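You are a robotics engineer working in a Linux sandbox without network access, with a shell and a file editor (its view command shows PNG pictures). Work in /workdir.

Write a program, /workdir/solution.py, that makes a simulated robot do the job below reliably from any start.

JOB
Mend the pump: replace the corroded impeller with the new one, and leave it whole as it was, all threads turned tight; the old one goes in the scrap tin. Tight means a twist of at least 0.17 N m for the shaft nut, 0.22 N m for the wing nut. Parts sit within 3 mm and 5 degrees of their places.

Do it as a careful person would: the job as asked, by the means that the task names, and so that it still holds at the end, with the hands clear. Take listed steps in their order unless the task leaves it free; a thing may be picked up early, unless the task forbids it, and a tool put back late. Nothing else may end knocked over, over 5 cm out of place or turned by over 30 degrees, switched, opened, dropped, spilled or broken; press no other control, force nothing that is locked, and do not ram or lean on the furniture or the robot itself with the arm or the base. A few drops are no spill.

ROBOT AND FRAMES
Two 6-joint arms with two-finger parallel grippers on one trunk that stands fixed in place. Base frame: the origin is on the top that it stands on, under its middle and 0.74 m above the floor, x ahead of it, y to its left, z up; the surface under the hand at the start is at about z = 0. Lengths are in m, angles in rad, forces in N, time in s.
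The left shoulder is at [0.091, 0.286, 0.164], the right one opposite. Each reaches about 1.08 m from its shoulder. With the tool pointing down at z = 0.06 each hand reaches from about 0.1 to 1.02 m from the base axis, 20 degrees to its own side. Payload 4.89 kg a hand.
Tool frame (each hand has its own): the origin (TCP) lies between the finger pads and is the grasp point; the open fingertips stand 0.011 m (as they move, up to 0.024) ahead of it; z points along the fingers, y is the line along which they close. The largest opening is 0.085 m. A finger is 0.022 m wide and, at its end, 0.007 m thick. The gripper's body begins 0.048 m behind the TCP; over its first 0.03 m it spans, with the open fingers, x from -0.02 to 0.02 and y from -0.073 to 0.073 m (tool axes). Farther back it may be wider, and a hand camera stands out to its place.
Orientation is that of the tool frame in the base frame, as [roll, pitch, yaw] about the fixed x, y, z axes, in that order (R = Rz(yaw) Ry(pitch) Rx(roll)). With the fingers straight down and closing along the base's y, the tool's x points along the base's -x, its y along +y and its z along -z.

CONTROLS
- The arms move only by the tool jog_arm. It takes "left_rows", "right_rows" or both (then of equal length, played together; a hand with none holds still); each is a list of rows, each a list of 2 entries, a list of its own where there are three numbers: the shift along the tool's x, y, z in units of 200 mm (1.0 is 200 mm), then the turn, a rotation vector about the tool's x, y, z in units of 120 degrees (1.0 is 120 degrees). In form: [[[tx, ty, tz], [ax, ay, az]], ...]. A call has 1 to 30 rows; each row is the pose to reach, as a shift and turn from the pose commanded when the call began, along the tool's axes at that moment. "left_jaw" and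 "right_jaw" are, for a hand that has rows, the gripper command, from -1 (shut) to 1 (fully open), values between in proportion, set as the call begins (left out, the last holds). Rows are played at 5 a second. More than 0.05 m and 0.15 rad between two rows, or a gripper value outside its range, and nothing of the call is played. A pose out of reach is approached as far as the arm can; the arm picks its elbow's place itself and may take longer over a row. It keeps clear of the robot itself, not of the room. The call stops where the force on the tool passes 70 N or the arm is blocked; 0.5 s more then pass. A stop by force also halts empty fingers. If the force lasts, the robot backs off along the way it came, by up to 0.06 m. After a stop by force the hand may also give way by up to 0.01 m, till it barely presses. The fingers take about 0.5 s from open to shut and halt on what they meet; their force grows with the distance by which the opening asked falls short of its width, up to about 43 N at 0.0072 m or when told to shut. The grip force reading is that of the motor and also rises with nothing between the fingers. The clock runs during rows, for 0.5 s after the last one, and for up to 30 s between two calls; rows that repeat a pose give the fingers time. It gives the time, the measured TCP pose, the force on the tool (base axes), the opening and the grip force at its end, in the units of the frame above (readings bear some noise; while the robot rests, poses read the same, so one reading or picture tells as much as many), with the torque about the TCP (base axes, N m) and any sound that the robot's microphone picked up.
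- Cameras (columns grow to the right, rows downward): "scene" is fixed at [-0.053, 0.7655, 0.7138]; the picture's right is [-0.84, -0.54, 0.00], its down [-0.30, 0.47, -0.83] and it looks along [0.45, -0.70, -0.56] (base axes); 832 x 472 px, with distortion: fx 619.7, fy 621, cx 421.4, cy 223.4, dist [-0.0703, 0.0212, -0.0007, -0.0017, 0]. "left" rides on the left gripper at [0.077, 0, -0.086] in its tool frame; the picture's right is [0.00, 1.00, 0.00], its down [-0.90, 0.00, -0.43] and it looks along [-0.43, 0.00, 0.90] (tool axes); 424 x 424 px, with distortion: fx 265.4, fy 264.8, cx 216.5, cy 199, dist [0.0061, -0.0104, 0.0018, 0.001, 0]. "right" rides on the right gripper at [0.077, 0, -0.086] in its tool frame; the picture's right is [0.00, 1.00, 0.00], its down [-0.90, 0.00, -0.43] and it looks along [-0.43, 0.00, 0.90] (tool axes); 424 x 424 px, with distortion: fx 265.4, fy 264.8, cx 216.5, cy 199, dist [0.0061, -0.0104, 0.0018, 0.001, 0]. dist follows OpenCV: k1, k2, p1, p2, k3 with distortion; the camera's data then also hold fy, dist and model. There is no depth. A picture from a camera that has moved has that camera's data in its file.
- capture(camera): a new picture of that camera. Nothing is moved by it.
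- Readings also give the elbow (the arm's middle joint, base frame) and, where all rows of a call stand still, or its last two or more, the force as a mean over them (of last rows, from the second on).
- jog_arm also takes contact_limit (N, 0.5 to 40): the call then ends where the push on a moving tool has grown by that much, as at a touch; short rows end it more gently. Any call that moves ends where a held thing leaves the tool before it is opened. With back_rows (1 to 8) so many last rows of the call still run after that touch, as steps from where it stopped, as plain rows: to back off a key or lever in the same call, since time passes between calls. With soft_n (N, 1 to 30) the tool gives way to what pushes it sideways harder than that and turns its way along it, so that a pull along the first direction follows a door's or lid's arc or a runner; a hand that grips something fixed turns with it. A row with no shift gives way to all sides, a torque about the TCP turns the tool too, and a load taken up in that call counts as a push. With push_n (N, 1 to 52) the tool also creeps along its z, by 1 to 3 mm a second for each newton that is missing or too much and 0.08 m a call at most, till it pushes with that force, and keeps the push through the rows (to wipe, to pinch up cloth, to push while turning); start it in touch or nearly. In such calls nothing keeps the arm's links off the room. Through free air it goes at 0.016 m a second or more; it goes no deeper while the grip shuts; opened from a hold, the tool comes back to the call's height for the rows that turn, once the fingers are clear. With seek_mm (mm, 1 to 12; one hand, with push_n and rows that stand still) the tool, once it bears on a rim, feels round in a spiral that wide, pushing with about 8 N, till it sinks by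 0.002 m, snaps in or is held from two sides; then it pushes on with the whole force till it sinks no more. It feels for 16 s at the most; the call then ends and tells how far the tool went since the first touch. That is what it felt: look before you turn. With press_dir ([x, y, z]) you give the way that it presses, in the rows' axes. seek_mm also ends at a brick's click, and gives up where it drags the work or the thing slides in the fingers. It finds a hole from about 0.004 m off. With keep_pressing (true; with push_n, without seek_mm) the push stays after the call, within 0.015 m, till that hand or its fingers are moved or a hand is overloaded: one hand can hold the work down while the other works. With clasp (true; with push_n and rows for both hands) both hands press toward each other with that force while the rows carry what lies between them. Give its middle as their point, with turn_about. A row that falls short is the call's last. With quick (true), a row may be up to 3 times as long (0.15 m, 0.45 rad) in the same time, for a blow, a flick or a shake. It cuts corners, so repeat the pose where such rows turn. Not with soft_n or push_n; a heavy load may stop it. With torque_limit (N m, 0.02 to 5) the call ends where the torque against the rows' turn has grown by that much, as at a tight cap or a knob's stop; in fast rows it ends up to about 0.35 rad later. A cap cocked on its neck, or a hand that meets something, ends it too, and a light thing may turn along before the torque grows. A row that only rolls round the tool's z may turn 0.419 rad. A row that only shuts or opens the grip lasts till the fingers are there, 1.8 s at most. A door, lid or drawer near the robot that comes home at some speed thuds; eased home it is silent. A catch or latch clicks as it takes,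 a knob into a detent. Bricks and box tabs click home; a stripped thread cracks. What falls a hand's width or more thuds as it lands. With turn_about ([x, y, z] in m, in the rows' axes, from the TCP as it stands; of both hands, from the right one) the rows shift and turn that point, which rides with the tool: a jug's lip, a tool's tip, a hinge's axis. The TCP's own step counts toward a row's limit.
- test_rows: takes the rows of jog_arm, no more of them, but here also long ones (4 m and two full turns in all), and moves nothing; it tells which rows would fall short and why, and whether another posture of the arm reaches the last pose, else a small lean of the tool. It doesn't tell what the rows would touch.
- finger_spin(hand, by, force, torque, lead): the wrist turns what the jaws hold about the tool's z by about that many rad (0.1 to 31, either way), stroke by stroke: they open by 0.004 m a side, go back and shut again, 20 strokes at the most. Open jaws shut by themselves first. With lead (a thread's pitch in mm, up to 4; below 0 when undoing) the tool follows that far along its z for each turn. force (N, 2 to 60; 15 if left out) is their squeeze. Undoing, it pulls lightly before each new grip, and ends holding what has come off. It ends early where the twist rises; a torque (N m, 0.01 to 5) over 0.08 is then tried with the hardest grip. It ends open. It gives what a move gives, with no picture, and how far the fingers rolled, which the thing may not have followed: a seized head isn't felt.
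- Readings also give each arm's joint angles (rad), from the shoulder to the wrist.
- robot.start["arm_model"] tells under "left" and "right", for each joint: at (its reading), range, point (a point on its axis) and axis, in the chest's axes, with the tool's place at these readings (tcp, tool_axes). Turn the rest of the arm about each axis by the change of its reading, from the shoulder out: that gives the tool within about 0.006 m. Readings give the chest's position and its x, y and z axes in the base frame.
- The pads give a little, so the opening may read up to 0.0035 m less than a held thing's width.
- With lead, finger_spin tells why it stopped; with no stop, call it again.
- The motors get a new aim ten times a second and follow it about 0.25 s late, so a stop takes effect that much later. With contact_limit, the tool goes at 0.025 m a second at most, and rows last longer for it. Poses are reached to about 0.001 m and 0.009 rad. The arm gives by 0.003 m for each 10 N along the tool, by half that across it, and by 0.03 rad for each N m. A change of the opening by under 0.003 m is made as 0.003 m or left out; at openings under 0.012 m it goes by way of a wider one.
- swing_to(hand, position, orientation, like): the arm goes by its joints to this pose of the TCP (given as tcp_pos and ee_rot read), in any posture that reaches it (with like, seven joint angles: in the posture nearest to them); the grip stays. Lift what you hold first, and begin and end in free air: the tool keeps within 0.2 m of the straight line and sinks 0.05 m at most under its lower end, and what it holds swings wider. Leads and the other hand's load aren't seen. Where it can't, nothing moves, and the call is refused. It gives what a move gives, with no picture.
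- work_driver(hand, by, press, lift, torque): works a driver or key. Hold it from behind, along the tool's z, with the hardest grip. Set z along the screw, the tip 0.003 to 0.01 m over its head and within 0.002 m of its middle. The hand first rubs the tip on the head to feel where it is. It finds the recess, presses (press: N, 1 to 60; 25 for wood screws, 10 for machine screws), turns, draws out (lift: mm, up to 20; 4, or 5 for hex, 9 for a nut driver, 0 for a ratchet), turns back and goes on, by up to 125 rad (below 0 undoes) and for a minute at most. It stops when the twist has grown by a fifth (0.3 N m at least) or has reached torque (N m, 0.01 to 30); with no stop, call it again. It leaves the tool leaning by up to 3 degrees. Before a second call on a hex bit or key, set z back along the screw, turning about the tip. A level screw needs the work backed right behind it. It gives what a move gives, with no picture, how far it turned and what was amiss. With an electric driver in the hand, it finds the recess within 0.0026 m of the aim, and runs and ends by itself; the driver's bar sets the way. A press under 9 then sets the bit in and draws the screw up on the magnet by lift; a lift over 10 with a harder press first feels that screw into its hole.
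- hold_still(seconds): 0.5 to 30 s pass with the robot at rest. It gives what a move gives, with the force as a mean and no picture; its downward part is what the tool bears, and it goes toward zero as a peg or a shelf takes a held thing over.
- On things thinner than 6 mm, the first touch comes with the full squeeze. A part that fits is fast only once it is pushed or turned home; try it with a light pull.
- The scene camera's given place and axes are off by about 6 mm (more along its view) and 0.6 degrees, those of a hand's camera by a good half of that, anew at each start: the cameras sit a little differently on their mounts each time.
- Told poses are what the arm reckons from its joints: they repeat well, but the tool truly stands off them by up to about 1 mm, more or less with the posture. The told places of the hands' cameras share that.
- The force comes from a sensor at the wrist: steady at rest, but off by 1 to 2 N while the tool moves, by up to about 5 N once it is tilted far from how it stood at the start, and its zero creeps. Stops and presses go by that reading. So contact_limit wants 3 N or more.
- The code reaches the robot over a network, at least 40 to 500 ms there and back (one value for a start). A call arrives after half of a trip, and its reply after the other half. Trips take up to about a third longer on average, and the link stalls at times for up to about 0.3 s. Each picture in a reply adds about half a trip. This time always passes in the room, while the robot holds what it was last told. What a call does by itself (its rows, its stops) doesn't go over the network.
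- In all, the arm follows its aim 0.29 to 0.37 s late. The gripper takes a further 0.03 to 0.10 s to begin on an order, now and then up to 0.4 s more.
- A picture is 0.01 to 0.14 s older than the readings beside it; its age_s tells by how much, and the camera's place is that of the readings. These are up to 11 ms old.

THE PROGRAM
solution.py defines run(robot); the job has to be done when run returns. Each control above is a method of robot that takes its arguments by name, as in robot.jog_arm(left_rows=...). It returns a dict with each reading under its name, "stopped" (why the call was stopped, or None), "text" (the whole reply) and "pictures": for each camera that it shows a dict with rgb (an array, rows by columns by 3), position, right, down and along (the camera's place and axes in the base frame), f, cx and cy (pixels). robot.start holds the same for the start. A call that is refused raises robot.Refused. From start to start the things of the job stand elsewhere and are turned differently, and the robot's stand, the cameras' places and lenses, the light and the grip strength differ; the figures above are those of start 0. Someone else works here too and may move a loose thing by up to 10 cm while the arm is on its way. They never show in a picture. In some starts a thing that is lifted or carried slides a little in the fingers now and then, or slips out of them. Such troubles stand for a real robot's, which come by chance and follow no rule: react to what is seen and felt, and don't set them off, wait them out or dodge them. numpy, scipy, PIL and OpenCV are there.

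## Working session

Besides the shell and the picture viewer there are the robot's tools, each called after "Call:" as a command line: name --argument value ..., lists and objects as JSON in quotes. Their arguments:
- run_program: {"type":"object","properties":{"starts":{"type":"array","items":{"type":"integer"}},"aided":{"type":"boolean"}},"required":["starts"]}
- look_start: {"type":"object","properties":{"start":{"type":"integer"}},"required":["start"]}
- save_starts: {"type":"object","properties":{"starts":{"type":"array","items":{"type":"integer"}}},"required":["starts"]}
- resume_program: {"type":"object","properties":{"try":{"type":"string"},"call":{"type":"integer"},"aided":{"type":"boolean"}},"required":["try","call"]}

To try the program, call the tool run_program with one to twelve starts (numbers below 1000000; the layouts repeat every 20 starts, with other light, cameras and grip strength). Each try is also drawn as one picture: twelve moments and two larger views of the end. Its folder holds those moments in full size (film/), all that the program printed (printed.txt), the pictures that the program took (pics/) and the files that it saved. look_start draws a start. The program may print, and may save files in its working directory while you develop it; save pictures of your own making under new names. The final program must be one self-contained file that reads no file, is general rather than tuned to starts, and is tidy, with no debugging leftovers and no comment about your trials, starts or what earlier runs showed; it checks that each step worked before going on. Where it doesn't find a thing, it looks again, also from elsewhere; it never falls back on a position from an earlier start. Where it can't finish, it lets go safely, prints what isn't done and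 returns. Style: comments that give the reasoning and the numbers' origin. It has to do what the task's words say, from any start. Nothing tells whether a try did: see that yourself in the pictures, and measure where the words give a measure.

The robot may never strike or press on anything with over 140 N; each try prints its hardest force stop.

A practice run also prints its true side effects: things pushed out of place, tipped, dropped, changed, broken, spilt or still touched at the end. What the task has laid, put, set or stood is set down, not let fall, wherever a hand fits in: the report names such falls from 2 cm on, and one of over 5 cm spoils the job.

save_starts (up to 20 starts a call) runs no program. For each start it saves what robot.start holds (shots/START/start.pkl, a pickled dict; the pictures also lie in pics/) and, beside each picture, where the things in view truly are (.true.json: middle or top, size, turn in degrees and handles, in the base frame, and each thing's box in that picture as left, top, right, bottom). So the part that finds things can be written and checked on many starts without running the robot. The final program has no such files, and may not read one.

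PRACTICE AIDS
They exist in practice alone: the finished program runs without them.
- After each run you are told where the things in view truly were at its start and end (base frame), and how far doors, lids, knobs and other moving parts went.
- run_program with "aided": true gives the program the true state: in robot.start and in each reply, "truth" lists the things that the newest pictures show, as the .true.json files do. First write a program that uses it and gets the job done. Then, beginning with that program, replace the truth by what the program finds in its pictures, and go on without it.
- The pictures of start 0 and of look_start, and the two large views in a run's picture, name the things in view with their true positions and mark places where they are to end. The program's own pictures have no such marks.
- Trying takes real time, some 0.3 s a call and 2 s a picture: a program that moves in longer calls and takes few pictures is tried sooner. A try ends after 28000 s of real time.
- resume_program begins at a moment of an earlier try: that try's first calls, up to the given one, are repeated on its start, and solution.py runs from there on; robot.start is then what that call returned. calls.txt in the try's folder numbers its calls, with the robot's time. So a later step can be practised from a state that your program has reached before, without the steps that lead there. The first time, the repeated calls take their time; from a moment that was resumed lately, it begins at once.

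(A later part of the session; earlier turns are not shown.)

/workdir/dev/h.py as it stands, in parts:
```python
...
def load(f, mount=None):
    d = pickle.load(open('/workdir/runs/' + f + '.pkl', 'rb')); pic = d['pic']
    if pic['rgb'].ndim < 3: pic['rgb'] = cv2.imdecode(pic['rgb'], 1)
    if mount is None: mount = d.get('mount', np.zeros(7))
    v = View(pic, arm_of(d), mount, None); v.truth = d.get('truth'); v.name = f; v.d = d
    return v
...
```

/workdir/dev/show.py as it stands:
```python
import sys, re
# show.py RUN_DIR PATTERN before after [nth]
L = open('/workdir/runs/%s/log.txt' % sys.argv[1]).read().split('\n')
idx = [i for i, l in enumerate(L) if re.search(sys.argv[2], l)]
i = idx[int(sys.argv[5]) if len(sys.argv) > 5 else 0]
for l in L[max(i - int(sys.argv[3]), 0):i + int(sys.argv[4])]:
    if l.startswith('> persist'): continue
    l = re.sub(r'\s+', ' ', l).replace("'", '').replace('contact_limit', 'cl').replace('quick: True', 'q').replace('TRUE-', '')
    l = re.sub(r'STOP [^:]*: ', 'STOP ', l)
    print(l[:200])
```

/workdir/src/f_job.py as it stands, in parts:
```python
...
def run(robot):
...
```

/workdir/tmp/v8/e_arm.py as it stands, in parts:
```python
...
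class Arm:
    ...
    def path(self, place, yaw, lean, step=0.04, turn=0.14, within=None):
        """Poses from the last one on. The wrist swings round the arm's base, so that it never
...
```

View /workdir/runs/028_start138/film.png

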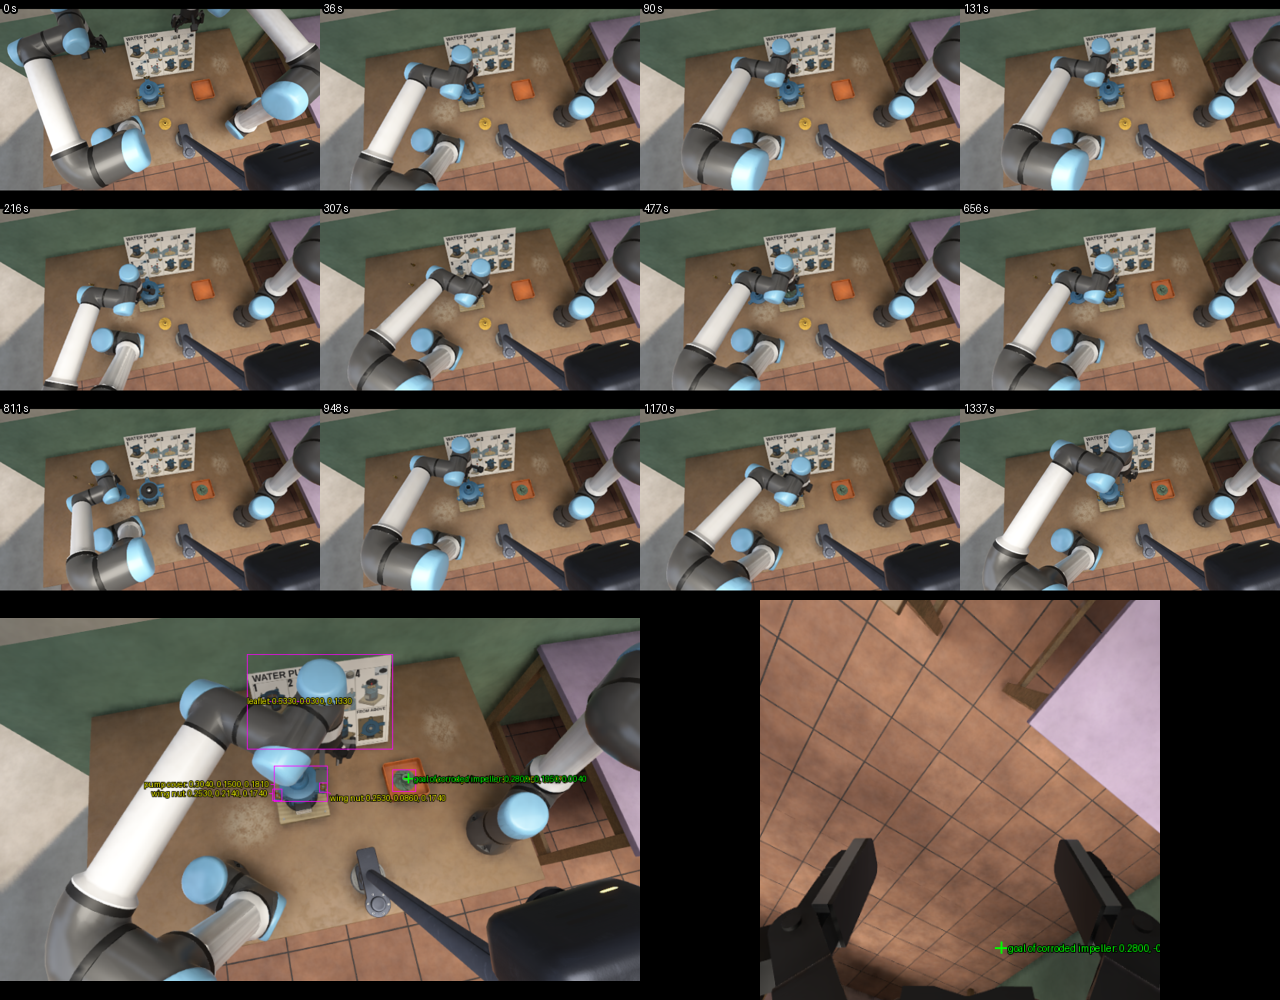

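```bash
cd /workdir && python - <<'EOF'
import pickle,glob,os,cv2,numpy as np
def im(run,n): 
    d=pickle.load(open('runs/%s/%03d.pkl'%(run,n),'rb')); return cv2.putText(np.ascontiguousarray(cv2.imdecode(d['pic']['rgb'],1)[:,:,::-1]),'%s #%d'%(run[9:],n),(5,20),0,0.6,(0,0,255),2)
caps=sorted(int(os.path.basename(f)[:-4]) for f in glob.glob('runs/028_start138/[0-9]*.pkl'))
cv2.imwrite('tmp/m1.png',np.hstack([im('028_start138',n) for n in caps[-7::3]]))
EOF
python dev/show.py 028_start136 "did not close" 12 34 0 | cut -c1-170; echo; python dev/show.py 028_start147 "not held square" 12 3 0 | cut -c1-170
```

```text
SEE shaft nut True pic 332 agree 0.92 [0.2901 0.15 0.157 ] -1.138 moved [ 0.4 -0.2] 
> put_on <diffuser plate [0.5209 0.3589 0. ] 0.000>
> pick_up <diffuser plate [0.5209 0.3589 0. ] 0.000>
#333 t=731.0 l r10 {q, jaw: 0.32} [0.521 0.3592 0.2326] y-1.046 F [ 0.2 -0.7 -0.6] Tz -0.01 w 0.0556 g 0.1 
#334 t=732.7 l r5 {} [0.5208 0.3587 0.0828] y-1.046 F [ 0.6 -0.5 0. ] Tz 0.01 w 0.0556 g 0.1 
#335 t=732.7 capture m-c [-0.1 -0.2 -0.2]
SEE diffuser plate True pic 335 agree 0.84 [0.5212 0.3589 0. ] 0.000 moved [ 0.3 -0. ] 
> grasp <diffuser plate [0.5212 0.3589 0. ] 0.000> -1.0468 0.0000
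#336 t=734.0 l r2 {} [0.5214 0.3583 0.0825] y-1.046 F [0.1 0.1 0.2] Tz 0.0 w 0.0556 g 0.0 
#337 t=737.1 l r12 {cl: 6} [0.5211 0.3587 0.0324] y-1.046 F [ 0.1 -0.5 -0.3] Tz 0.01 w 0.0556 g 0.1 
#338 t=738.8 l r3 {jaw: -1.0} [0.5212 0.3587 0.0324] y-1.046 F [ 0.4 -0.1 -0.1] Tz 0.0 w 0.0 g 34.3 
!! Setback: the fingers did not close on the diffuser plate
> recover <diffuser plate [0.5212 0.3589 0. ] 0.000>
#339 t=740.4 l r3 {jaw: 0.32} [0.5211 0.3587 0.0324] y-1.046 F [ 0.1 -0.5 -0.5] Tz 0.01 w 0.0559 g 0.0 
#340 t=742.1 l r5 {} [0.5209 0.3587 0.0829] y-1.046 F [ 0.2 -0.4 -0.3] Tz -0.02 w 0.0559 g 0.1 
> find <diffuser plate [0.5212 0.3589 0. ] 0.000>
> look_round [0.5212 0.3589 0. ]
#341 t=744.0 l r6 {} [0.5214 0.3588 0.2599] y-1.046 F [ 0.5 -0.4 -0.8] Tz -0.01 w 0.0559 g 0.1 
#342 t=746.9 l r11 {q} [0.5205 0.36 0.2593] y1.763 F [ 0.3 -0.5 -0.8] Tz -0.01 w 0.0559 g 0.1 
#343 t=748.2 l r2 {q, jaw: 1.0} [0.5205 0.3599 0.2593] y1.763 F [ 0.2 -0.7 -1. ] Tz 0.0 w 0.0848 g 0.0 
#344 t=748.2 capture m-c [ 0.5 -0.1 -0.7]
#345 t=750.4 l r7 {q, jaw: 1.0} [0.5205 0.3599 0.2597] y0.163 F [ 0. -0.5 -0.8] Tz 0.0 w 0.0848 g 0.0 
#346 t=750.4 capture m-c [ 0.5 -0.1 -0.3]
#347 t=752.6 l r7 {q, jaw: 1.0} [0.5206 0.3598 0.2595] y-1.444 F [ 0.6 -0.4 -0.5] Tz -0.01 w 0.0848 g 0.1 
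#348 t=752.6 capture m-c [ 0.6 -0.2 -0.5]
LOCATE 0.92 t0 [ 0.607 0.313 -0. ] 0.00
> look_round [ 0.6073 0.3129 -0.0004]
#349 t=757.3 l r12 {q} [0.5504 0.3703 0.2596] y1.774 F [ 0.1 -0.4 -0.5] Tz -0.01 w 0.0848 g 0.1 
#350 t=758.4 l r2 {q, jaw: 1.0} [0.5504 0.3702 0.2596] y1.772 F [ 0. -0.5 -0.7] Tz -0.01 w 0.0848 g 0.1 
#351 t=758.4 capture m-c [ 0.4 0.2 -0.4]
#352 t=760.6 l r7 {q, jaw: 1.0} [0.5503 0.3701 0.2594] y0.170 F [ 0.1 -0.9 -0.4] Tz -0.01 w 0.0848 g 0.1 
#353 t=760.6 capture m-c [ 0.3 0.1 -0.6]
#354 t=762.9 l r7 {q, jaw: 1.0} [0.5503 0.37 0.2592] y-1.430 F [ 0.4 -0.9 -0.3] Tz 0.0 w 0.0848 g 0.1 
#355 t=762.9 capture m-c [ 0.3 0. -0.8]
LOCATE 0.92 t0 [ 0.607 0.313 -0. ] 0.00
FOUND <diffuser plate [0.6074 0.3131 0. ] 0.000> [0. 0.] fitted False tipped 0 
> put_on <diffuser plate [0.6074 0.3131 0. ] 0.000>
> pick_up <diffuser plate [0.6074 0.3131 0. ] 0.000>
#356 t=764.6 l r2 {} [0.5502 0.37 0.2853] y-1.428 F [ 0. -0.6 -0.5] Tz -0.01 w 0.0848 g 0.1 
#357 t=766.3 l r5 {q, jaw: 0.32} [0.6063 0.3183 0.2859] y-1.308 F [ 0.5 0.3 -1.6] Tz -0.05 w 0.0559 g 0.0 
#358 t=773.0 l r30 {cl: 8} [0.6059 0.3178 0.1353] y-1.308 F [ 0.9 -0.3 -1.7] Tz -0.07 w 0.0559 g 0.0 
#359 t=775.9 l r11 {cl: 8} [0.6058 0.318 0.0852] y-1.308 F [ 0.9 0. -1. ] Tz -0.07 w 0.0559 g 0.1 
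#360 t=775.9 capture m-c [-0.3 -0. -0.3]
SEE diffuser plate True pic 360 agree 0.86 [0.6073 0.3128 0. ] 0.000 moved [-0.1 -0.2] 
> grasp <diffuser plate [0.6073 0.3128 0. ] 0.000> -1.3086 0.4000

#243 t=586.3 l r10 {q, jaw: -0.06} [0.3421 0.0123 0.1442] y1.959 F [ 0.8 -0.1 0.8] Tz -0.01 w 0.04 g 0.1 
#244 t=587.5 l r2 {} [0.3418 0.0124 0.1308] y1.957 F [ 1.1 -0.4 0.8] Tz 0.0 w 0.04 g 0.0 
#245 t=590.3 l r10 {cl: 8} [0.3424 0.0127 0.0902] y1.956 F [1.1 0.2 0.5] Tz 0.02 w 0.04 g 0.1 
#246 t=590.3 capture m-c [ 0.6 -0.3 -0.5]
SEE new impeller True pic 246 agree 0.77 [0.3409 0.016 0. ] -0.659 moved [0.2 0.4] 
> grasp <new impeller [0.3409 0.016 0. ] -0.659> 1.9592 0.2000
#247 t=591.9 l r2 {} [0.3424 0.0127 0.0903] y1.956 F [0.9 0.2 0.7] Tz 0.01 w 0.04 g 0.1 
#248 t=595.2 l r12 {cl: 6} [0.3424 0.0132 0.041 ] y1.955 F [ 0.9 -0.2 1.1] Tz 0.01 w 0.04 g 0.1 
#249 t=596.8 l r3 {jaw: -1.0} [0.3424 0.0131 0.0412] y1.955 F [ 1.3 -0.3 1.4] Tz 0.03 w 0.0256 g 40.7 
#250 t=596.8 capture m-c [ 0.4 -0.3 0.5]
SEE new impeller True pic 250 agree 0.70 [0.3414 0.0164 0. ] -0.624 moved [0.5 0.4] 
#251 t=600.4 l r12 {cl: 15} [0.3424 0.0134 0.0905] y1.955 F [ 0.9 -0.1 -1.5] Tz 0.0 w 0.0256 g 40.3 
!! Setback: the new impeller is not held square
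> recover <new impeller [0.3414 0.0164 0. ] -0.624>
#252 t=603.7 l r12 {cl: 15} [0.3426 0.0136 0.1403] y1.955 F [ 0.8 -0.2 -1.6] Tz 0.0 w 0.0256 g 39.6 
```

View /workdir/tmp/m1.png

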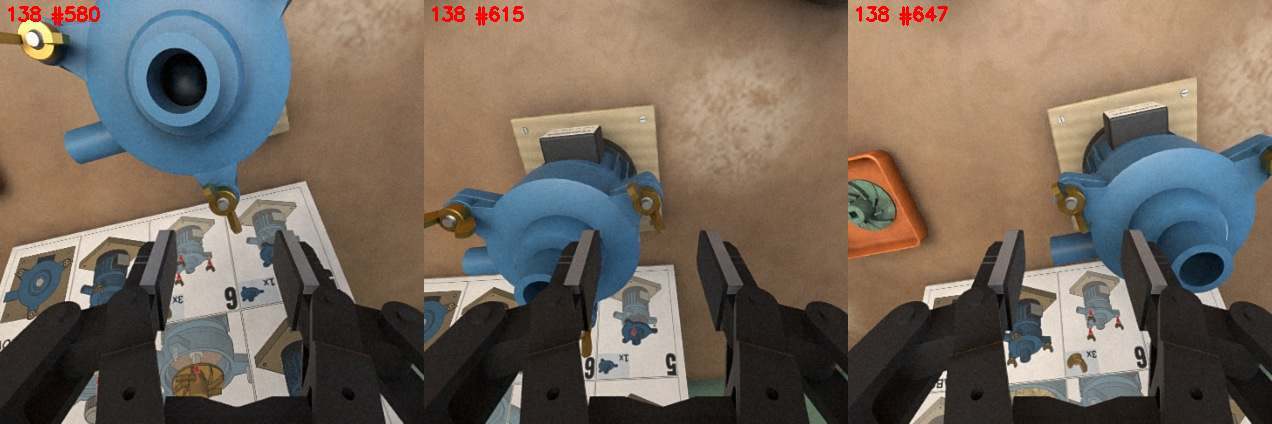

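Call:
save_starts --starts '[1000,1001,1002,1003,1004,1005,1006,1007,1008,1009,1010,1011,1012,1013,1014,1015,1016,1017,1018,1019]'

```text
shots/1000: start.pkl, pics/000_scene.true.json, pics/000_right.true.json, pics/000_left.true.json
shots/1001: start.pkl, pics/000_scene.true.json, pics/000_right.true.json, pics/000_left.true.json
shots/1002: start.pkl, pics/000_scene.true.json, pics/000_right.true.json, pics/000_left.true.json
shots/1003: start.pkl, pics/000_scene.true.json, pics/000_right.true.json, pics/000_left.true.json
shots/1004: start.pkl, pics/000_scene.true.json, pics/000_right.true.json, pics/000_left.true.json
shots/1005: start.pkl, pics/000_scene.true.json, pics/000_right.true.json, pics/000_left.true.json
shots/1006: start.pkl, pics/000_scene.true.json, pics/000_right.true.json, pics/000_left.true.json
shots/1007: start.pkl, pics/000_scene.true.json, pics/000_right.true.json, pics/000_left.true.json
shots/1008: start.pkl, pics/000_scene.true.json, pics/000_right.true.json, pics/000_left.true.json
shots/1009: start.pkl, pics/000_scene.true.json, pics/000_right.true.json, pics/000_left.true.json
shots/1010: start.pkl, pics/000_scene.true.json, pics/000_right.true.json, pics/000_left.true.json
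shots/1011: start.pkl, pics/000_scene.true.json, pics/000_right.true.json, pics/000_left.true.json
shots/1012: start.pkl, pics/000_scene.true.json, pics/000_right.true.json, pics/000_left.true.json
shots/1013: start.pkl, pics/000_scene.true.json, pics/000_right.true.json, pics/000_left.true.json
shots/1014: start.pkl, pics/000_scene.true.json, pics/000_right.true.json, pics/000_left.true.json
shots/1015: start.pkl, pics/000_scene.true.json, pics/000_right.true.json, pics/000_left.true.json
shots/1016: start.pkl, pics/000_scene.true.json, pics/000_right.true.json, pics/000_left.true.json
shots/1017: start.pkl, pics/000_scene.true.json, pics/000_right.true.json, pics/000_left.true.json
shots/1018: start.pkl, pics/000_scene.true.json, pics/000_right.true.json, pics/000_left.true.json
shots/1019: start.pkl, pics/000_scene.true.json, pics/000_right.true.json, pics/000_left.true.json
```

Call:
save_starts --starts '[1020,1021,1022,1023,1024,1025,1026,1027,1028,1029,1030,1031,1032,1033,1034,1035,1036,1037,1038,1039]'

```text
shots/1020: start.pkl, pics/000_scene.true.json, pics/000_right.true.json, pics/000_left.true.json
shots/1021: start.pkl, pics/000_scene.true.json, pics/000_right.true.json, pics/000_left.true.json
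shots/1022: start.pkl, pics/000_scene.true.json, pics/000_right.true.json, pics/000_left.true.json
shots/1023: start.pkl, pics/000_scene.true.json, pics/000_right.true.json, pics/000_left.true.json
shots/1024: start.pkl, pics/000_scene.true.json, pics/000_right.true.json, pics/000_left.true.json
shots/1025: start.pkl, pics/000_scene.true.json, pics/000_right.true.json, pics/000_left.true.json
shots/1026: start.pkl, pics/000_scene.true.json, pics/000_right.true.json, pics/000_left.true.json
shots/1027: start.pkl, pics/000_scene.true.json, pics/000_right.true.json, pics/000_left.true.json
shots/1028: start.pkl, pics/000_scene.true.json, pics/000_right.true.json, pics/000_left.true.json
shots/1029: start.pkl, pics/000_scene.true.json, pics/000_right.true.json, pics/000_left.true.json
shots/1030: start.pkl, pics/000_scene.true.json, pics/000_right.true.json, pics/000_left.true.json
shots/1031: start.pkl, pics/000_scene.true.json, pics/000_right.true.json, pics/000_left.true.json
shots/1032: start.pkl, pics/000_scene.true.json, pics/000_right.true.json, pics/000_left.true.json
shots/1033: start.pkl, pics/000_scene.true.json, pics/000_right.true.json, pics/000_left.true.json
shots/1034: start.pkl, pics/000_scene.true.json, pics/000_right.true.json, pics/000_left.true.json
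shots/1035: start.pkl, pics/000_scene.true.json, pics/000_right.true.json, pics/000_left.true.json
shots/1036: start.pkl, pics/000_scene.true.json, pics/000_right.true.json, pics/000_left.true.json
shots/1037: start.pkl, pics/000_scene.true.json, pics/000_right.true.json, pics/000_left.true.json
shots/1038: start.pkl, pics/000_scene.true.json, pics/000_right.true.json, pics/000_left.true.json
shots/1039: start.pkl, pics/000_scene.true.json, pics/000_right.true.json, pics/000_left.true.json
```

Call:
save_starts --starts '[1040,1041,1042,1043,1044,1045,1046,1047,1048,1049,1050,1051,1052,1053,1054,1055,1056,1057,1058,1059]'

```text
shots/1040: start.pkl, pics/000_scene.true.json, pics/000_right.true.json, pics/000_left.true.json
shots/1041: start.pkl, pics/000_scene.true.json, pics/000_right.true.json, pics/000_left.true.json
shots/1042: start.pkl, pics/000_scene.true.json, pics/000_right.true.json, pics/000_left.true.json
shots/1043: start.pkl, pics/000_scene.true.json, pics/000_right.true.json, pics/000_left.true.json
shots/1044: start.pkl, pics/000_scene.true.json, pics/000_right.true.json, pics/000_left.true.json
shots/1045: start.pkl, pics/000_scene.true.json, pics/000_right.true.json, pics/000_left.true.json
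shots/1046: start.pkl, pics/000_scene.true.json, pics/000_right.true.json, pics/000_left.true.json
shots/1047: start.pkl, pics/000_scene.true.json, pics/000_right.true.json, pics/000_left.true.json
shots/1048: start.pkl, pics/000_scene.true.json, pics/000_right.true.json, pics/000_left.true.json
shots/1049: start.pkl, pics/000_scene.true.json, pics/000_right.true.json, pics/000_left.true.json
shots/1050: start.pkl, pics/000_scene.true.json, pics/000_right.true.json, pics/000_left.true.json
shots/1051: start.pkl, pics/000_scene.true.json, pics/000_right.true.json, pics/000_left.true.json
shots/1052: start.pkl, pics/000_scene.true.json, pics/000_right.true.json, pics/000_left.true.json
shots/1053: start.pkl, pics/000_scene.true.json, pics/000_right.true.json, pics/000_left.true.json
shots/1054: start.pkl, pics/000_scene.true.json, pics/000_right.true.json, pics/000_left.true.json
shots/1055: start.pkl, pics/000_scene.true.json, pics/000_right.true.json, pics/000_left.true.json
shots/1056: start.pkl, pics/000_scene.true.json, pics/000_right.true.json, pics/000_left.true.json
shots/1057: start.pkl, pics/000_scene.true.json, pics/000_right.true.json, pics/000_left.true.json
shots/1058: start.pkl, pics/000_scene.true.json, pics/000_right.true.json, pics/000_left.true.json
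shots/1059: start.pkl, pics/000_scene.true.json, pics/000_right.true.json, pics/000_left.true.json
```

Call:
save_starts --starts '[1060,1061,1062,1063,1064,1065,1066,1067,1068,1069,1070,1071,1072,1073,1074,1075,1076,1077,1078,1079]'

```text
shots/1060: start.pkl, pics/000_scene.true.json, pics/000_right.true.json, pics/000_left.true.json
shots/1061: start.pkl, pics/000_scene.true.json, pics/000_right.true.json, pics/000_left.true.json
shots/1062: start.pkl, pics/000_scene.true.json, pics/000_right.true.json, pics/000_left.true.json
shots/1063: start.pkl, pics/000_scene.true.json, pics/000_right.true.json, pics/000_left.true.json
shots/1064: start.pkl, pics/000_scene.true.json, pics/000_right.true.json, pics/000_left.true.json
shots/1065: start.pkl, pics/000_scene.true.json, pics/000_right.true.json, pics/000_left.true.json
shots/1066: start.pkl, pics/000_scene.true.json, pics/000_right.true.json, pics/000_left.true.json
shots/1067: start.pkl, pics/000_scene.true.json, pics/000_right.true.json, pics/000_left.true.json
shots/1068: start.pkl, pics/000_scene.true.json, pics/000_right.true.json, pics/000_left.true.json
shots/1069: start.pkl, pics/000_scene.true.json, pics/000_right.true.json, pics/000_left.true.json
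shots/1070: start.pkl, pics/000_scene.true.json, pics/000_right.true.json, pics/000_left.true.json
shots/1071: start.pkl, pics/000_scene.true.json, pics/000_right.true.json, pics/000_left.true.json
shots/1072: start.pkl, pics/000_scene.true.json, pics/000_right.true.json, pics/000_left.true.json
shots/1073: start.pkl, pics/000_scene.true.json, pics/000_right.true.json, pics/000_left.true.json
shots/1074: start.pkl, pics/000_scene.true.json, pics/000_right.true.json, pics/000_left.true.json
shots/1075: start.pkl, pics/000_scene.true.json, pics/000_right.true.json, pics/000_left.true.json
shots/1076: start.pkl, pics/000_scene.true.json, pics/000_right.true.json, pics/000_left.true.json
shots/1077: start.pkl, pics/000_scene.true.json, pics/000_right.true.json, pics/000_left.true.json
shots/1078: start.pkl, pics/000_scene.true.json, pics/000_right.true.json, pics/000_left.true.json
shots/1079: start.pkl, pics/000_scene.true.json, pics/000_right.true.json, pics/000_left.true.json
```

Call:
save_starts --starts '[1080,1081,1082,1083,1084,1085,1086,1087,1088,1089,1090,1091,1092,1093,1094,1095,1096,1097,1098,1099]'

```text
shots/1080: start.pkl, pics/000_scene.true.json, pics/000_right.true.json, pics/000_left.true.json
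shots/1081: start.pkl, pics/000_scene.true.json, pics/000_right.true.json, pics/000_left.true.json
shots/1082: start.pkl, pics/000_scene.true.json, pics/000_right.true.json, pics/000_left.true.json
shots/1083: start.pkl, pics/000_scene.true.json, pics/000_right.true.json, pics/000_left.true.json
shots/1084: start.pkl, pics/000_scene.true.json, pics/000_right.true.json, pics/000_left.true.json
shots/1085: start.pkl, pics/000_scene.true.json, pics/000_right.true.json, pics/000_left.true.json
shots/1086: start.pkl, pics/000_scene.true.json, pics/000_right.true.json, pics/000_left.true.json
shots/1087: start.pkl, pics/000_scene.true.json, pics/000_right.true.json, pics/000_left.true.json
shots/1088: start.pkl, pics/000_scene.true.json, pics/000_right.true.json, pics/000_left.true.json
shots/1089: start.pkl, pics/000_scene.true.json, pics/000_right.true.json, pics/000_left.true.json
shots/1090: start.pkl, pics/000_scene.true.json, pics/000_right.true.json, pics/000_left.true.json
shots/1091: start.pkl, pics/000_scene.true.json, pics/000_right.true.json, pics/000_left.true.json
shots/1092: start.pkl, pics/000_scene.true.json, pics/000_right.true.json, pics/000_left.true.json
shots/1093: start.pkl, pics/000_scene.true.json, pics/000_right.true.json, pics/000_left.true.json
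shots/1094: start.pkl, pics/000_scene.true.json, pics/000_right.true.json, pics/000_left.true.json
shots/1095: start.pkl, pics/000_scene.true.json, pics/000_right.true.json, pics/000_left.true.json
shots/1096: start.pkl, pics/000_scene.true.json, pics/000_right.true.json, pics/000_left.true.json
shots/1097: start.pkl, pics/000_scene.true.json, pics/000_right.true.json, pics/000_left.true.json
shots/1098: start.pkl, pics/000_scene.true.json, pics/000_right.true.json, pics/000_left.true.json
shots/1099: start.pkl, pics/000_scene.true.json, pics/000_right.true.json, pics/000_left.true.json
```

Call:
save_starts --starts '[1100,1101,1102,1103,1104,1105,1106,1107,1108,1109,1110,1111,1112,1113,1114,1115,1116,1117,1118,1119]'

```text
shots/1100: start.pkl, pics/000_scene.true.json, pics/000_right.true.json, pics/000_left.true.json
shots/1101: start.pkl, pics/000_scene.true.json, pics/000_right.true.json, pics/000_left.true.json
shots/1102: start.pkl, pics/000_scene.true.json, pics/000_right.true.json, pics/000_left.true.json
shots/1103: start.pkl, pics/000_scene.true.json, pics/000_right.true.json, pics/000_left.true.json
shots/1104: start.pkl, pics/000_scene.true.json, pics/000_right.true.json, pics/000_left.true.json
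shots/1105: start.pkl, pics/000_scene.true.json, pics/000_right.true.json, pics/000_left.true.json
shots/1106: start.pkl, pics/000_scene.true.json, pics/000_right.true.json, pics/000_left.true.json
shots/1107: start.pkl, pics/000_scene.true.json, pics/000_right.true.json, pics/000_left.true.json
shots/1108: start.pkl, pics/000_scene.true.json, pics/000_right.true.json, pics/000_left.true.json
shots/1109: start.pkl, pics/000_scene.true.json, pics/000_right.true.json, pics/000_left.true.json
shots/1110: start.pkl, pics/000_scene.true.json, pics/000_right.true.json, pics/000_left.true.json
shots/1111: start.pkl, pics/000_scene.true.json, pics/000_right.true.json, pics/000_left.true.json
shots/1112: start.pkl, pics/000_scene.true.json, pics/000_right.true.json, pics/000_left.true.json
shots/1113: start.pkl, pics/000_scene.true.json, pics/000_right.true.json, pics/000_left.true.json
shots/1114: start.pkl, pics/000_scene.true.json, pics/000_right.true.json, pics/000_left.true.json
shots/1115: start.pkl, pics/000_scene.true.json, pics/000_right.true.json, pics/000_left.true.json
shots/1116: start.pkl, pics/000_scene.true.json, pics/000_right.true.json, pics/000_left.true.json
shots/1117: start.pkl, pics/000_scene.true.json, pics/000_right.true.json, pics/000_left.true.json
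shots/1118: start.pkl, pics/000_scene.true.json, pics/000_right.true.json, pics/000_left.true.json
shots/1119: start.pkl, pics/000_scene.true.json, pics/000_right.true.json, pics/000_left.true.json
```

Call:
save_starts --starts '[1120,1121,1122,1123,1124,1125,1126,1127,1128,1129,1130,1131,1132,1133,1134,1135,1136,1137,1138,1139]'

```text
shots/1120: start.pkl, pics/000_scene.true.json, pics/000_right.true.json, pics/000_left.true.json
shots/1121: start.pkl, pics/000_scene.true.json, pics/000_right.true.json, pics/000_left.true.json
shots/1122: start.pkl, pics/000_scene.true.json, pics/000_right.true.json, pics/000_left.true.json
shots/1123: start.pkl, pics/000_scene.true.json, pics/000_right.true.json, pics/000_left.true.json
shots/1124: start.pkl, pics/000_scene.true.json, pics/000_right.true.json, pics/000_left.true.json
shots/1125: start.pkl, pics/000_scene.true.json, pics/000_right.true.json, pics/000_left.true.json
shots/1126: start.pkl, pics/000_scene.true.json, pics/000_right.true.json, pics/000_left.true.json
shots/1127: start.pkl, pics/000_scene.true.json, pics/000_right.true.json, pics/000_left.true.json
shots/1128: start.pkl, pics/000_scene.true.json, pics/000_right.true.json, pics/000_left.true.json
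shots/1129: start.pkl, pics/000_scene.true.json, pics/000_right.true.json, pics/000_left.true.json
shots/1130: start.pkl, pics/000_scene.true.json, pics/000_right.true.json, pics/000_left.true.json
shots/1131: start.pkl, pics/000_scene.true.json, pics/000_right.true.json, pics/000_left.true.json
shots/1132: start.pkl, pics/000_scene.true.json, pics/000_right.true.json, pics/000_left.true.json
shots/1133: start.pkl, pics/000_scene.true.json, pics/000_right.true.json, pics/000_left.true.json
shots/1134: start.pkl, pics/000_scene.true.json, pics/000_right.true.json, pics/000_left.true.json
shots/1135: start.pkl, pics/000_scene.true.json, pics/000_right.true.json, pics/000_left.true.json
shots/1136: start.pkl, pics/000_scene.true.json, pics/000_right.true.json, pics/000_left.true.json
shots/1137: start.pkl, pics/000_scene.true.json, pics/000_right.true.json, pics/000_left.true.json
shots/1138: start.pkl, pics/000_scene.true.json, pics/000_right.true.json, pics/000_left.true.json
shots/1139: start.pkl, pics/000_scene.true.json, pics/000_right.true.json, pics/000_left.true.json
```

Call:
save_starts --starts '[1140,1141,1142,1143,1144,1145,1146,1147,1148,1149,1150,1151,1152,1153,1154,1155,1156,1157,1158,1159]'

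```text
shots/1140: start.pkl, pics/000_scene.true.json, pics/000_right.true.json, pics/000_left.true.json
shots/1141: start.pkl, pics/000_scene.true.json, pics/000_right.true.json, pics/000_left.true.json
shots/1142: start.pkl, pics/000_scene.true.json, pics/000_right.true.json, pics/000_left.true.json
shots/1143: start.pkl, pics/000_scene.true.json, pics/000_right.true.json, pics/000_left.true.json
shots/1144: start.pkl, pics/000_scene.true.json, pics/000_right.true.json, pics/000_left.true.json
shots/1145: start.pkl, pics/000_scene.true.json, pics/000_right.true.json, pics/000_left.true.json
shots/1146: start.pkl, pics/000_scene.true.json, pics/000_right.true.json, pics/000_left.true.json
shots/1147: start.pkl, pics/000_scene.true.json, pics/000_right.true.json, pics/000_left.true.json
shots/1148: start.pkl, pics/000_scene.true.json, pics/000_right.true.json, pics/000_left.true.json
shots/1149: start.pkl, pics/000_scene.true.json, pics/000_right.true.json, pics/000_left.true.json
shots/1150: start.pkl, pics/000_scene.true.json, pics/000_right.true.json, pics/000_left.true.json
shots/1151: start.pkl, pics/000_scene.true.json, pics/000_right.true.json, pics/000_left.true.json
shots/1152: start.pkl, pics/000_scene.true.json, pics/000_right.true.json, pics/000_left.true.json
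shots/1153: start.pkl, pics/000_scene.true.json, pics/000_right.true.json, pics/000_left.true.json
shots/1154: start.pkl, pics/000_scene.true.json, pics/000_right.true.json, pics/000_left.true.json
shots/1155: start.pkl, pics/000_scene.true.json, pics/000_right.true.json, pics/000_left.true.json
shots/1156: start.pkl, pics/000_scene.true.json, pics/000_right.true.json, pics/000_left.true.json
shots/1157: start.pkl, pics/000_scene.true.json, pics/000_right.true.json, pics/000_left.true.json
shots/1158: start.pkl, pics/000_scene.true.json, pics/000_right.true.json, pics/000_left.true.json
shots/1159: start.pkl, pics/000_scene.true.json, pics/000_right.true.json, pics/000_left.true.json
```

```bash
cd /workdir && ls shots | wc -l && for f in src/*.py; do cmp -s $f tmp/v8/$(basename $f) || echo "differs: $f"; done; tail -3 solution.py | cut -c1-120
```

```text
180
    try: _run(_Robot(robot))
    except Exception: _p(traceback.format_exc()); print(traceback.format_exc()[-600:])
    print('t', _S['t'], 'calls', _S['n'])
```

```bash
cd /workdir && cat > dev/t53.py <<'EOF'
import pickle,numpy as np,cv2
from scipy.spatial.transform import Rotation
S=list(range(1000,1160)); F=[]; ims={}
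for s in S:
    d=pickle.load(open('/workdir/shots/%d/start.pkl'%s,'rb')); p=d['pictures']['left']; im=np.asarray(p['rgb']).astype(np.float32); ims[s]=np.asarray(p['rgb'])
    R=Rotation.from_euler('xyz',d['left_ee_rot']).as_matrix(); eye=(np.array(p['position'])-d['left_tcp_pos'])@R*1000
    top=im[:220].reshape(-1,3); m=np.median(top,0)+1
    g=im.mean(-1); hp=g-cv2.GaussianBlur(g,(0,0),1.5)
    noise=np.median(np.abs(hp)); e1=np.abs(cv2.Laplacian(cv2.GaussianBlur(g,(0,0),0.6),-1))[230:]; e2=np.abs(cv2.Laplacian(cv2.GaussianBlur(g,(0,0),2),-1))[230:]
    F.append([np.log(m.mean()),np.log(m[0]/m[2]),np.log(m[1]**2/m[0]/m[2]),np.log(noise),np.log(np.percentile(e1,99)/np.percentile(e2,99)),eye[2]])
F=np.array(F); L=np.array(S)%20; Z=F.copy()
for k in range(20): Z[L==k,:5]-=np.median(F[L==k,:5],0)
Z[:,5]-=np.median(F[:,5]); Z/=Z.std(0)
pick=[]
for k,name in enumerate(('bright','warm','green','noise','sharp','eyez')):
    o=np.argsort(Z[:,k]); print(name,'low',[(S[i],round(Z[i,k],1),round(F[i,k],2)) for i in o[:3]],'high',[(S[i],round(Z[i,k],1),round(F[i,k],2)) for i in o[::-1][:3]]); pick+=[(S[o[0]],name+'-'),(S[o[-1]],name+'+')]
T=[cv2.putText(cv2.resize(ims[s][:,:,::-1],(280,280),interpolation=cv2.INTER_AREA),'%d %s'%(s,n),(5,20),0,0.6,(0,0,255),2) for s,n in pick]
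cv2.imwrite('/workdir/tmp/m1.png',np.vstack([np.hstack(T[0::2]),np.hstack(T[1::2])]))
EOF
python dev/t53.py | sed 's/np.float64//g'
```

```text
bright low [(1001, (-2.2), (4.51)), (1042, (-1.8), (4.59)), (1052, (-1.8), (4.48))] high [(1059, (4.3), (5.3)), (1149, (3.2), (5.22)), (1044, (2.2), (5.05))]
warm low [(1090, (-2.6), (0.26)), (1153, (-2.3), (0.29)), (1024, (-2.2), (0.27))] high [(1133, (2.5), (0.62)), (1132, (2.1), (0.57)), (1120, (2.0), (0.56))]
green low [(1152, (-3.1), (-0.02)), (1095, (-2.9), (-0.03)), (1126, (-2.6), (-0.01))] high [(1149, (3.4), (0.13)), (1038, (2.2), (0.12)), (1033, (2.2), (0.1))]
noise low [(1067, (-2.5), (-0.4)), (1087, (-2.4), (-0.38)), (1043, (-2.1), (-0.44))] high [(1018, (2.3), (0.52)), (1095, (2.1), (0.51)), (1105, (1.9), (0.42))]
sharp low [(1143, (-2.5), (1.16)), (1015, (-2.3), (1.13)), (1141, (-2.2), (1.14))] high [(1069, (2.8), (1.98)), (1004, (2.5), (1.98)), (1067, (2.0), (1.9))]
eyez low [(1047, (-2.2), (-86.7)), (1127, (-1.7), (-86.6)), (1133, (-1.4), (-86.55))] high [(1077, (5.8), (-85.25)), (1025, (4.4), (-85.5)), (1073, (3.7), (-85.62))]
```

View /workdir/tmp/m1.png

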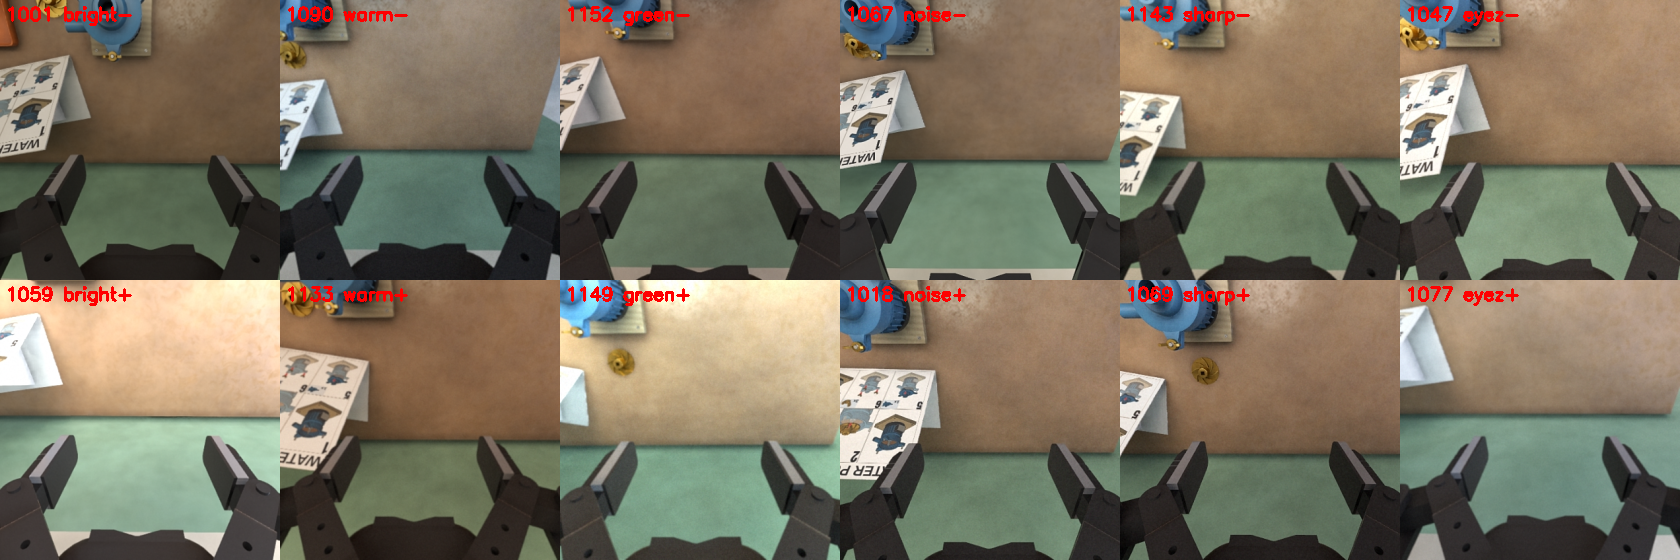

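Call:
run_program --starts '[1059,1149,1001,1090,1133,1018,1143,1077]'

```text
start 1059: the program ran to its end; ended at 1336 s after 635 calls; force stops 0; side effects: none; picture: runs/037_start1059/film.png
truly, at the start (base frame, m): new impeller middle [0.126, -0.012, 0.013], turned 150.0 degrees; diffuser plate middle [0.19, 0.15, 0.162], turned -90.0 degrees; pump cover middle [0.204, 0.15, 0.181], turned -90.0 degrees; shaft nut middle [0.19, 0.15, 0.165], turned -90.0 degrees; wing nut middle [0.264, 0.15, 0.174], turned -90.0 degrees; wing nut middle [0.153, 0.214, 0.174], turned -90.0 degrees; wing nut middle [0.153, 0.086, 0.174], turned -90.0 degrees; scrap tin top [0.18, -0.195, 0.004], turned -90.0 degrees; leaflet middle [0.463, -0.124, 0.133], turned -82.0 degrees
truly, at the end (base frame, m): diffuser plate middle [0.19, 0.15, 0.162], turned -90.0 degrees; pump cover middle [0.205, 0.15, 0.181], turned -90.0 degrees; wing nut middle [0.264, 0.15, 0.174], turned 13.0 degrees; wing nut middle [0.153, 0.214, 0.174], turned 19.0 degrees; wing nut middle [0.153, 0.086, 0.174], turned 179.0 degrees; corroded impeller middle [0.183, -0.193, 0.017], turned -120.0 degrees; scrap tin top [0.18, -0.195, 0.004], turned -90.0 degrees
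The pump is mended.
t 1335.8 calls 635

start 1149: the program ran to its end; ended at 1491 s after 731 calls; force stops 0; side effects: none; picture: runs/037_start1149/film.png
truly, at the start (base frame, m): new impeller middle [0.498, 0.146, 0.013], turned -88.0 degrees; diffuser plate middle [0.34, 0.15, 0.162], turned -90.0 degrees; pump cover middle [0.354, 0.15, 0.181], turned -90.0 degrees; shaft nut middle [0.34, 0.15, 0.165], turned -90.0 degrees; wing nut middle [0.414, 0.15, 0.174], turned -90.0 degrees; wing nut middle [0.303, 0.214, 0.174], turned -90.0 degrees; wing nut middle [0.303, 0.086, 0.174], turned -90.0 degrees; scrap tin top [0.33, -0.195, 0.004], turned -90.0 degrees; leaflet middle [0.573, -0.195, 0.133], turned -101.0 degrees
truly, at the end (base frame, m): pump cover middle [0.355, 0.15, 0.181], turned -90.0 degrees; wing nut middle [0.414, 0.15, 0.174], turned 25.0 degrees; wing nut middle [0.303, 0.214, 0.174], turned 29.0 degrees; wing nut middle [0.303, 0.086, 0.174], turned 19.0 degrees; corroded impeller middle [0.329, -0.194, 0.017], turned -90.0 degrees; scrap tin top [0.33, -0.195, 0.004], turned -90.0 degrees
The pump is mended.
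t 1491.0 calls 731

start 1001: the program ran to its end; ended at 1298 s after 580 calls; force stops 0; side effects: none; picture: runs/037_start1001/film.png
truly, at the start (base frame, m): new impeller middle [0.191, -0.122, 0.013], turned 19.0 degrees; diffuser plate middle [0.24, 0.05, 0.162], turned -90.0 degrees; pump cover middle [0.254, 0.05, 0.181], turned -90.0 degrees; shaft nut middle [0.24, 0.05, 0.165], turned -90.0 degrees; wing nut middle [0.314, 0.05, 0.174], turned -90.0 degrees; wing nut middle [0.203, 0.114, 0.174], turned -90.0 degrees; wing nut middle [0.203, -0.014, 0.174], turned -90.0 degrees; scrap tin top [0.23, -0.295, 0.004], turned -90.0 degrees; leaflet middle [0.452, -0.285, 0.133], turned -79.0 degrees
truly, at the end (base frame, m): diffuser plate middle [0.24, 0.05, 0.162], turned -90.0 degrees; pump cover middle [0.254, 0.051, 0.181], turned -90.0 degrees; wing nut middle [0.314, 0.05, 0.174], turned -173.0 degrees; wing nut middle [0.203, 0.114, 0.174], turned 15.0 degrees; wing nut middle [0.203, -0.014, 0.174], turned -7.0 degrees; corroded impeller middle [0.231, -0.294, 0.017], turned 135.0 degrees; scrap tin top [0.23, -0.295, 0.004], turned -90.0 degrees
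The pump is mended.
t 1298.3 calls 580

start 1090: the program ran to its end; ended at 1504 s after 709 calls; force stops 0; side effects: none; picture: runs/037_start1090/film.png
truly, at the start (base frame, m): new impeller middle [0.358, 0.048, 0.013], turned 129.0 degrees; pump cover middle [0.254, 0.15, 0.181], turned -90.0 degrees; shaft nut middle [0.24, 0.15, 0.165], turned -90.0 degrees; wing nut middle [0.314, 0.15, 0.174], turned -90.0 degrees; wing nut middle [0.203, 0.214, 0.174], turned -90.0 degrees; wing nut middle [0.203, 0.086, 0.174], turned -90.0 degrees; scrap tin top [0.212, -0.011, 0.004], turned -14.0 degrees; leaflet middle [0.542, -0.071, 0.133], turned -85.0 degrees
truly, at the end (base frame, m): pump cover middle [0.255, 0.15, 0.181], turned -90.0 degrees; shaft nut middle [0.24, 0.15, 0.165], turned -28.0 degrees; wing nut middle [0.314, 0.15, 0.174], turned 18.0 degrees; wing nut middle [0.203, 0.214, 0.174], turned 28.0 degrees; wing nut middle [0.203, 0.086, 0.174], turned -162.0 degrees; corroded impeller middle [0.212, -0.012, 0.017], turned 0.0 degrees; scrap tin top [0.212, -0.011, 0.004], turned -14.0 degrees; scrap tin middle [0.212, -0.011, 0.015], turned -14.0 degrees
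The pump is mended.
t 1503.7 calls 709

start 1133: the program ran to its end; ended at 1306 s after 606 calls; force stops 0; side effects: none; picture: runs/037_start1133/film.png
truly, at the start (base frame, m): new impeller middle [0.329, -0.003, 0.013], turned -165.0 degrees; pump cover middle [0.304, 0.15, 0.181], turned -90.0 degrees; wing nut middle [0.364, 0.15, 0.174], turned -90.0 degrees; wing nut middle [0.253, 0.214, 0.174], turned -90.0 degrees; wing nut middle [0.253, 0.086, 0.174], turned -90.0 degrees; scrap tin top [0.202, -0.138, 0.004], turned 89.0 degrees; leaflet middle [0.538, -0.07, 0.133], turned -99.0 degrees
truly, at the end (base frame, m): pump cover middle [0.305, 0.15, 0.181], turned -90.0 degrees; wing nut middle [0.364, 0.15, 0.174], turned -158.0 degrees; wing nut middle [0.253, 0.214, 0.174], turned 36.0 degrees; wing nut middle [0.253, 0.086, 0.174], turned 15.0 degrees; corroded impeller middle [0.202, -0.137, 0.017], turned -90.0 degrees; scrap tin top [0.202, -0.138, 0.004], turned 89.0 degrees; scrap tin middle [0.202, -0.138, 0.015], turned 89.0 degrees; leaflet middle [0.538, -0.07, 0.133], turned -99.0 degrees
The pump is mended.
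t 1305.6 calls 606

start 1018: the program ran to its end; ended at 1624 s after 791 calls; force stops 0; side effects: none; picture: runs/037_start1018/film.png
truly, at the start (base frame, m): new impeller middle [0.112, 0.091, 0.013], turned 161.0 degrees; pump cover middle [0.304, 0.15, 0.181], turned -90.0 degrees; wing nut middle [0.364, 0.15, 0.174], turned -90.0 degrees; wing nut middle [0.253, 0.214, 0.174], turned -90.0 degrees; wing nut middle [0.253, 0.086, 0.174], turned -90.0 degrees; scrap tin top [0.28, -0.195, 0.004], turned -90.0 degrees; leaflet middle [0.533, 0.03, 0.133], turned -92.0 degrees
truly, at the end (base frame, m): pump cover middle [0.304, 0.15, 0.181], turned -90.0 degrees; wing nut middle [0.364, 0.15, 0.174], turned -149.0 degrees; wing nut middle [0.253, 0.214, 0.174], turned 81.0 degrees; wing nut middle [0.412, 0.359, 0.007], turned -80.0 degrees; corroded impeller middle [0.28, -0.195, 0.017], turned -90.0 degrees; scrap tin top [0.28, -0.195, 0.004], turned -90.0 degrees; leaflet middle [0.533, 0.03, 0.133], turned -92.0 degrees
Stopped: the wing nut 3 has fallen over. Not done: put on the wing nut 3; tighten the wing nut 1; tighten the wing nut 2; tighten the wing nut 3.
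t 1624.4 calls 791

start 1143: the program ran to its end; ended at 1362 s after 623 calls; force stops 0; side effects: none; picture: runs/037_start1143/film.png
truly, at the start (base frame, m): new impeller middle [0.137, -0.023, 0.013], turned 155.0 degrees; diffuser plate middle [0.29, 0.15, 0.162], turned -90.0 degrees; pump cover middle [0.304, 0.15, 0.181], turned -90.0 degrees; shaft nut middle [0.29, 0.15, 0.165], turned -90.0 degrees; wing nut middle [0.364, 0.15, 0.174], turned -90.0 degrees; wing nut middle [0.253, 0.214, 0.174], turned -90.0 degrees; wing nut middle [0.253, 0.086, 0.174], turned -90.0 degrees; scrap tin top [0.28, -0.195, 0.004], turned -90.0 degrees; leaflet middle [0.586, -0.143, 0.133], turned -95.0 degrees
truly, at the end (base frame, m): pump cover middle [0.305, 0.15, 0.181], turned -90.0 degrees; shaft nut middle [0.29, 0.15, 0.165], turned -27.0 degrees; wing nut middle [0.364, 0.15, 0.174], turned -161.0 degrees; wing nut middle [0.253, 0.214, 0.174], turned 22.0 degrees; wing nut middle [0.253, 0.086, 0.174], turned 16.0 degrees; corroded impeller middle [0.281, -0.195, 0.017], turned -90.0 degrees; scrap tin top [0.28, -0.195, 0.004], turned -90.0 degrees
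The pump is mended.
t 1362.1 calls 623

start 1077: the program ran to its end; ended at 1363 s after 582 calls; force stops 0; side effects: none; picture: runs/037_start1077/film.png
truly, at the start (base frame, m): new impeller middle [0.207, -0.032, 0.013], turned -124.0 degrees; diffuser plate middle [0.29, 0.15, 0.162], turned -90.0 degrees; pump cover middle [0.304, 0.15, 0.181], turned -90.0 degrees; wing nut middle [0.364, 0.15, 0.174], turned -90.0 degrees; wing nut middle [0.253, 0.214, 0.174], turned -90.0 degrees; wing nut middle [0.253, 0.086, 0.174], turned -90.0 degrees; scrap tin top [0.28, -0.195, 0.004], turned -90.0 degrees; leaflet middle [0.56, -0.046, 0.133], turned -82.0 degrees
truly, at the end (base frame, m): diffuser plate middle [0.29, 0.15, 0.162], turned -90.0 degrees; pump cover middle [0.305, 0.15, 0.181], turned -90.0 degrees; wing nut middle [0.364, 0.15, 0.174], turned -157.0 degrees; wing nut middle [0.253, 0.214, 0.174], turned 31.0 degrees; wing nut middle [0.253, 0.086, 0.174], turned 7.0 degrees; corroded impeller middle [0.279, -0.194, 0.017], turned -90.0 degrees; scrap tin top [0.28, -0.195, 0.004], turned -90.0 degrees; leaflet middle [0.56, -0.046, 0.133], turned -82.0 degrees
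The pump is mended.
t 1362.6 calls 582
```

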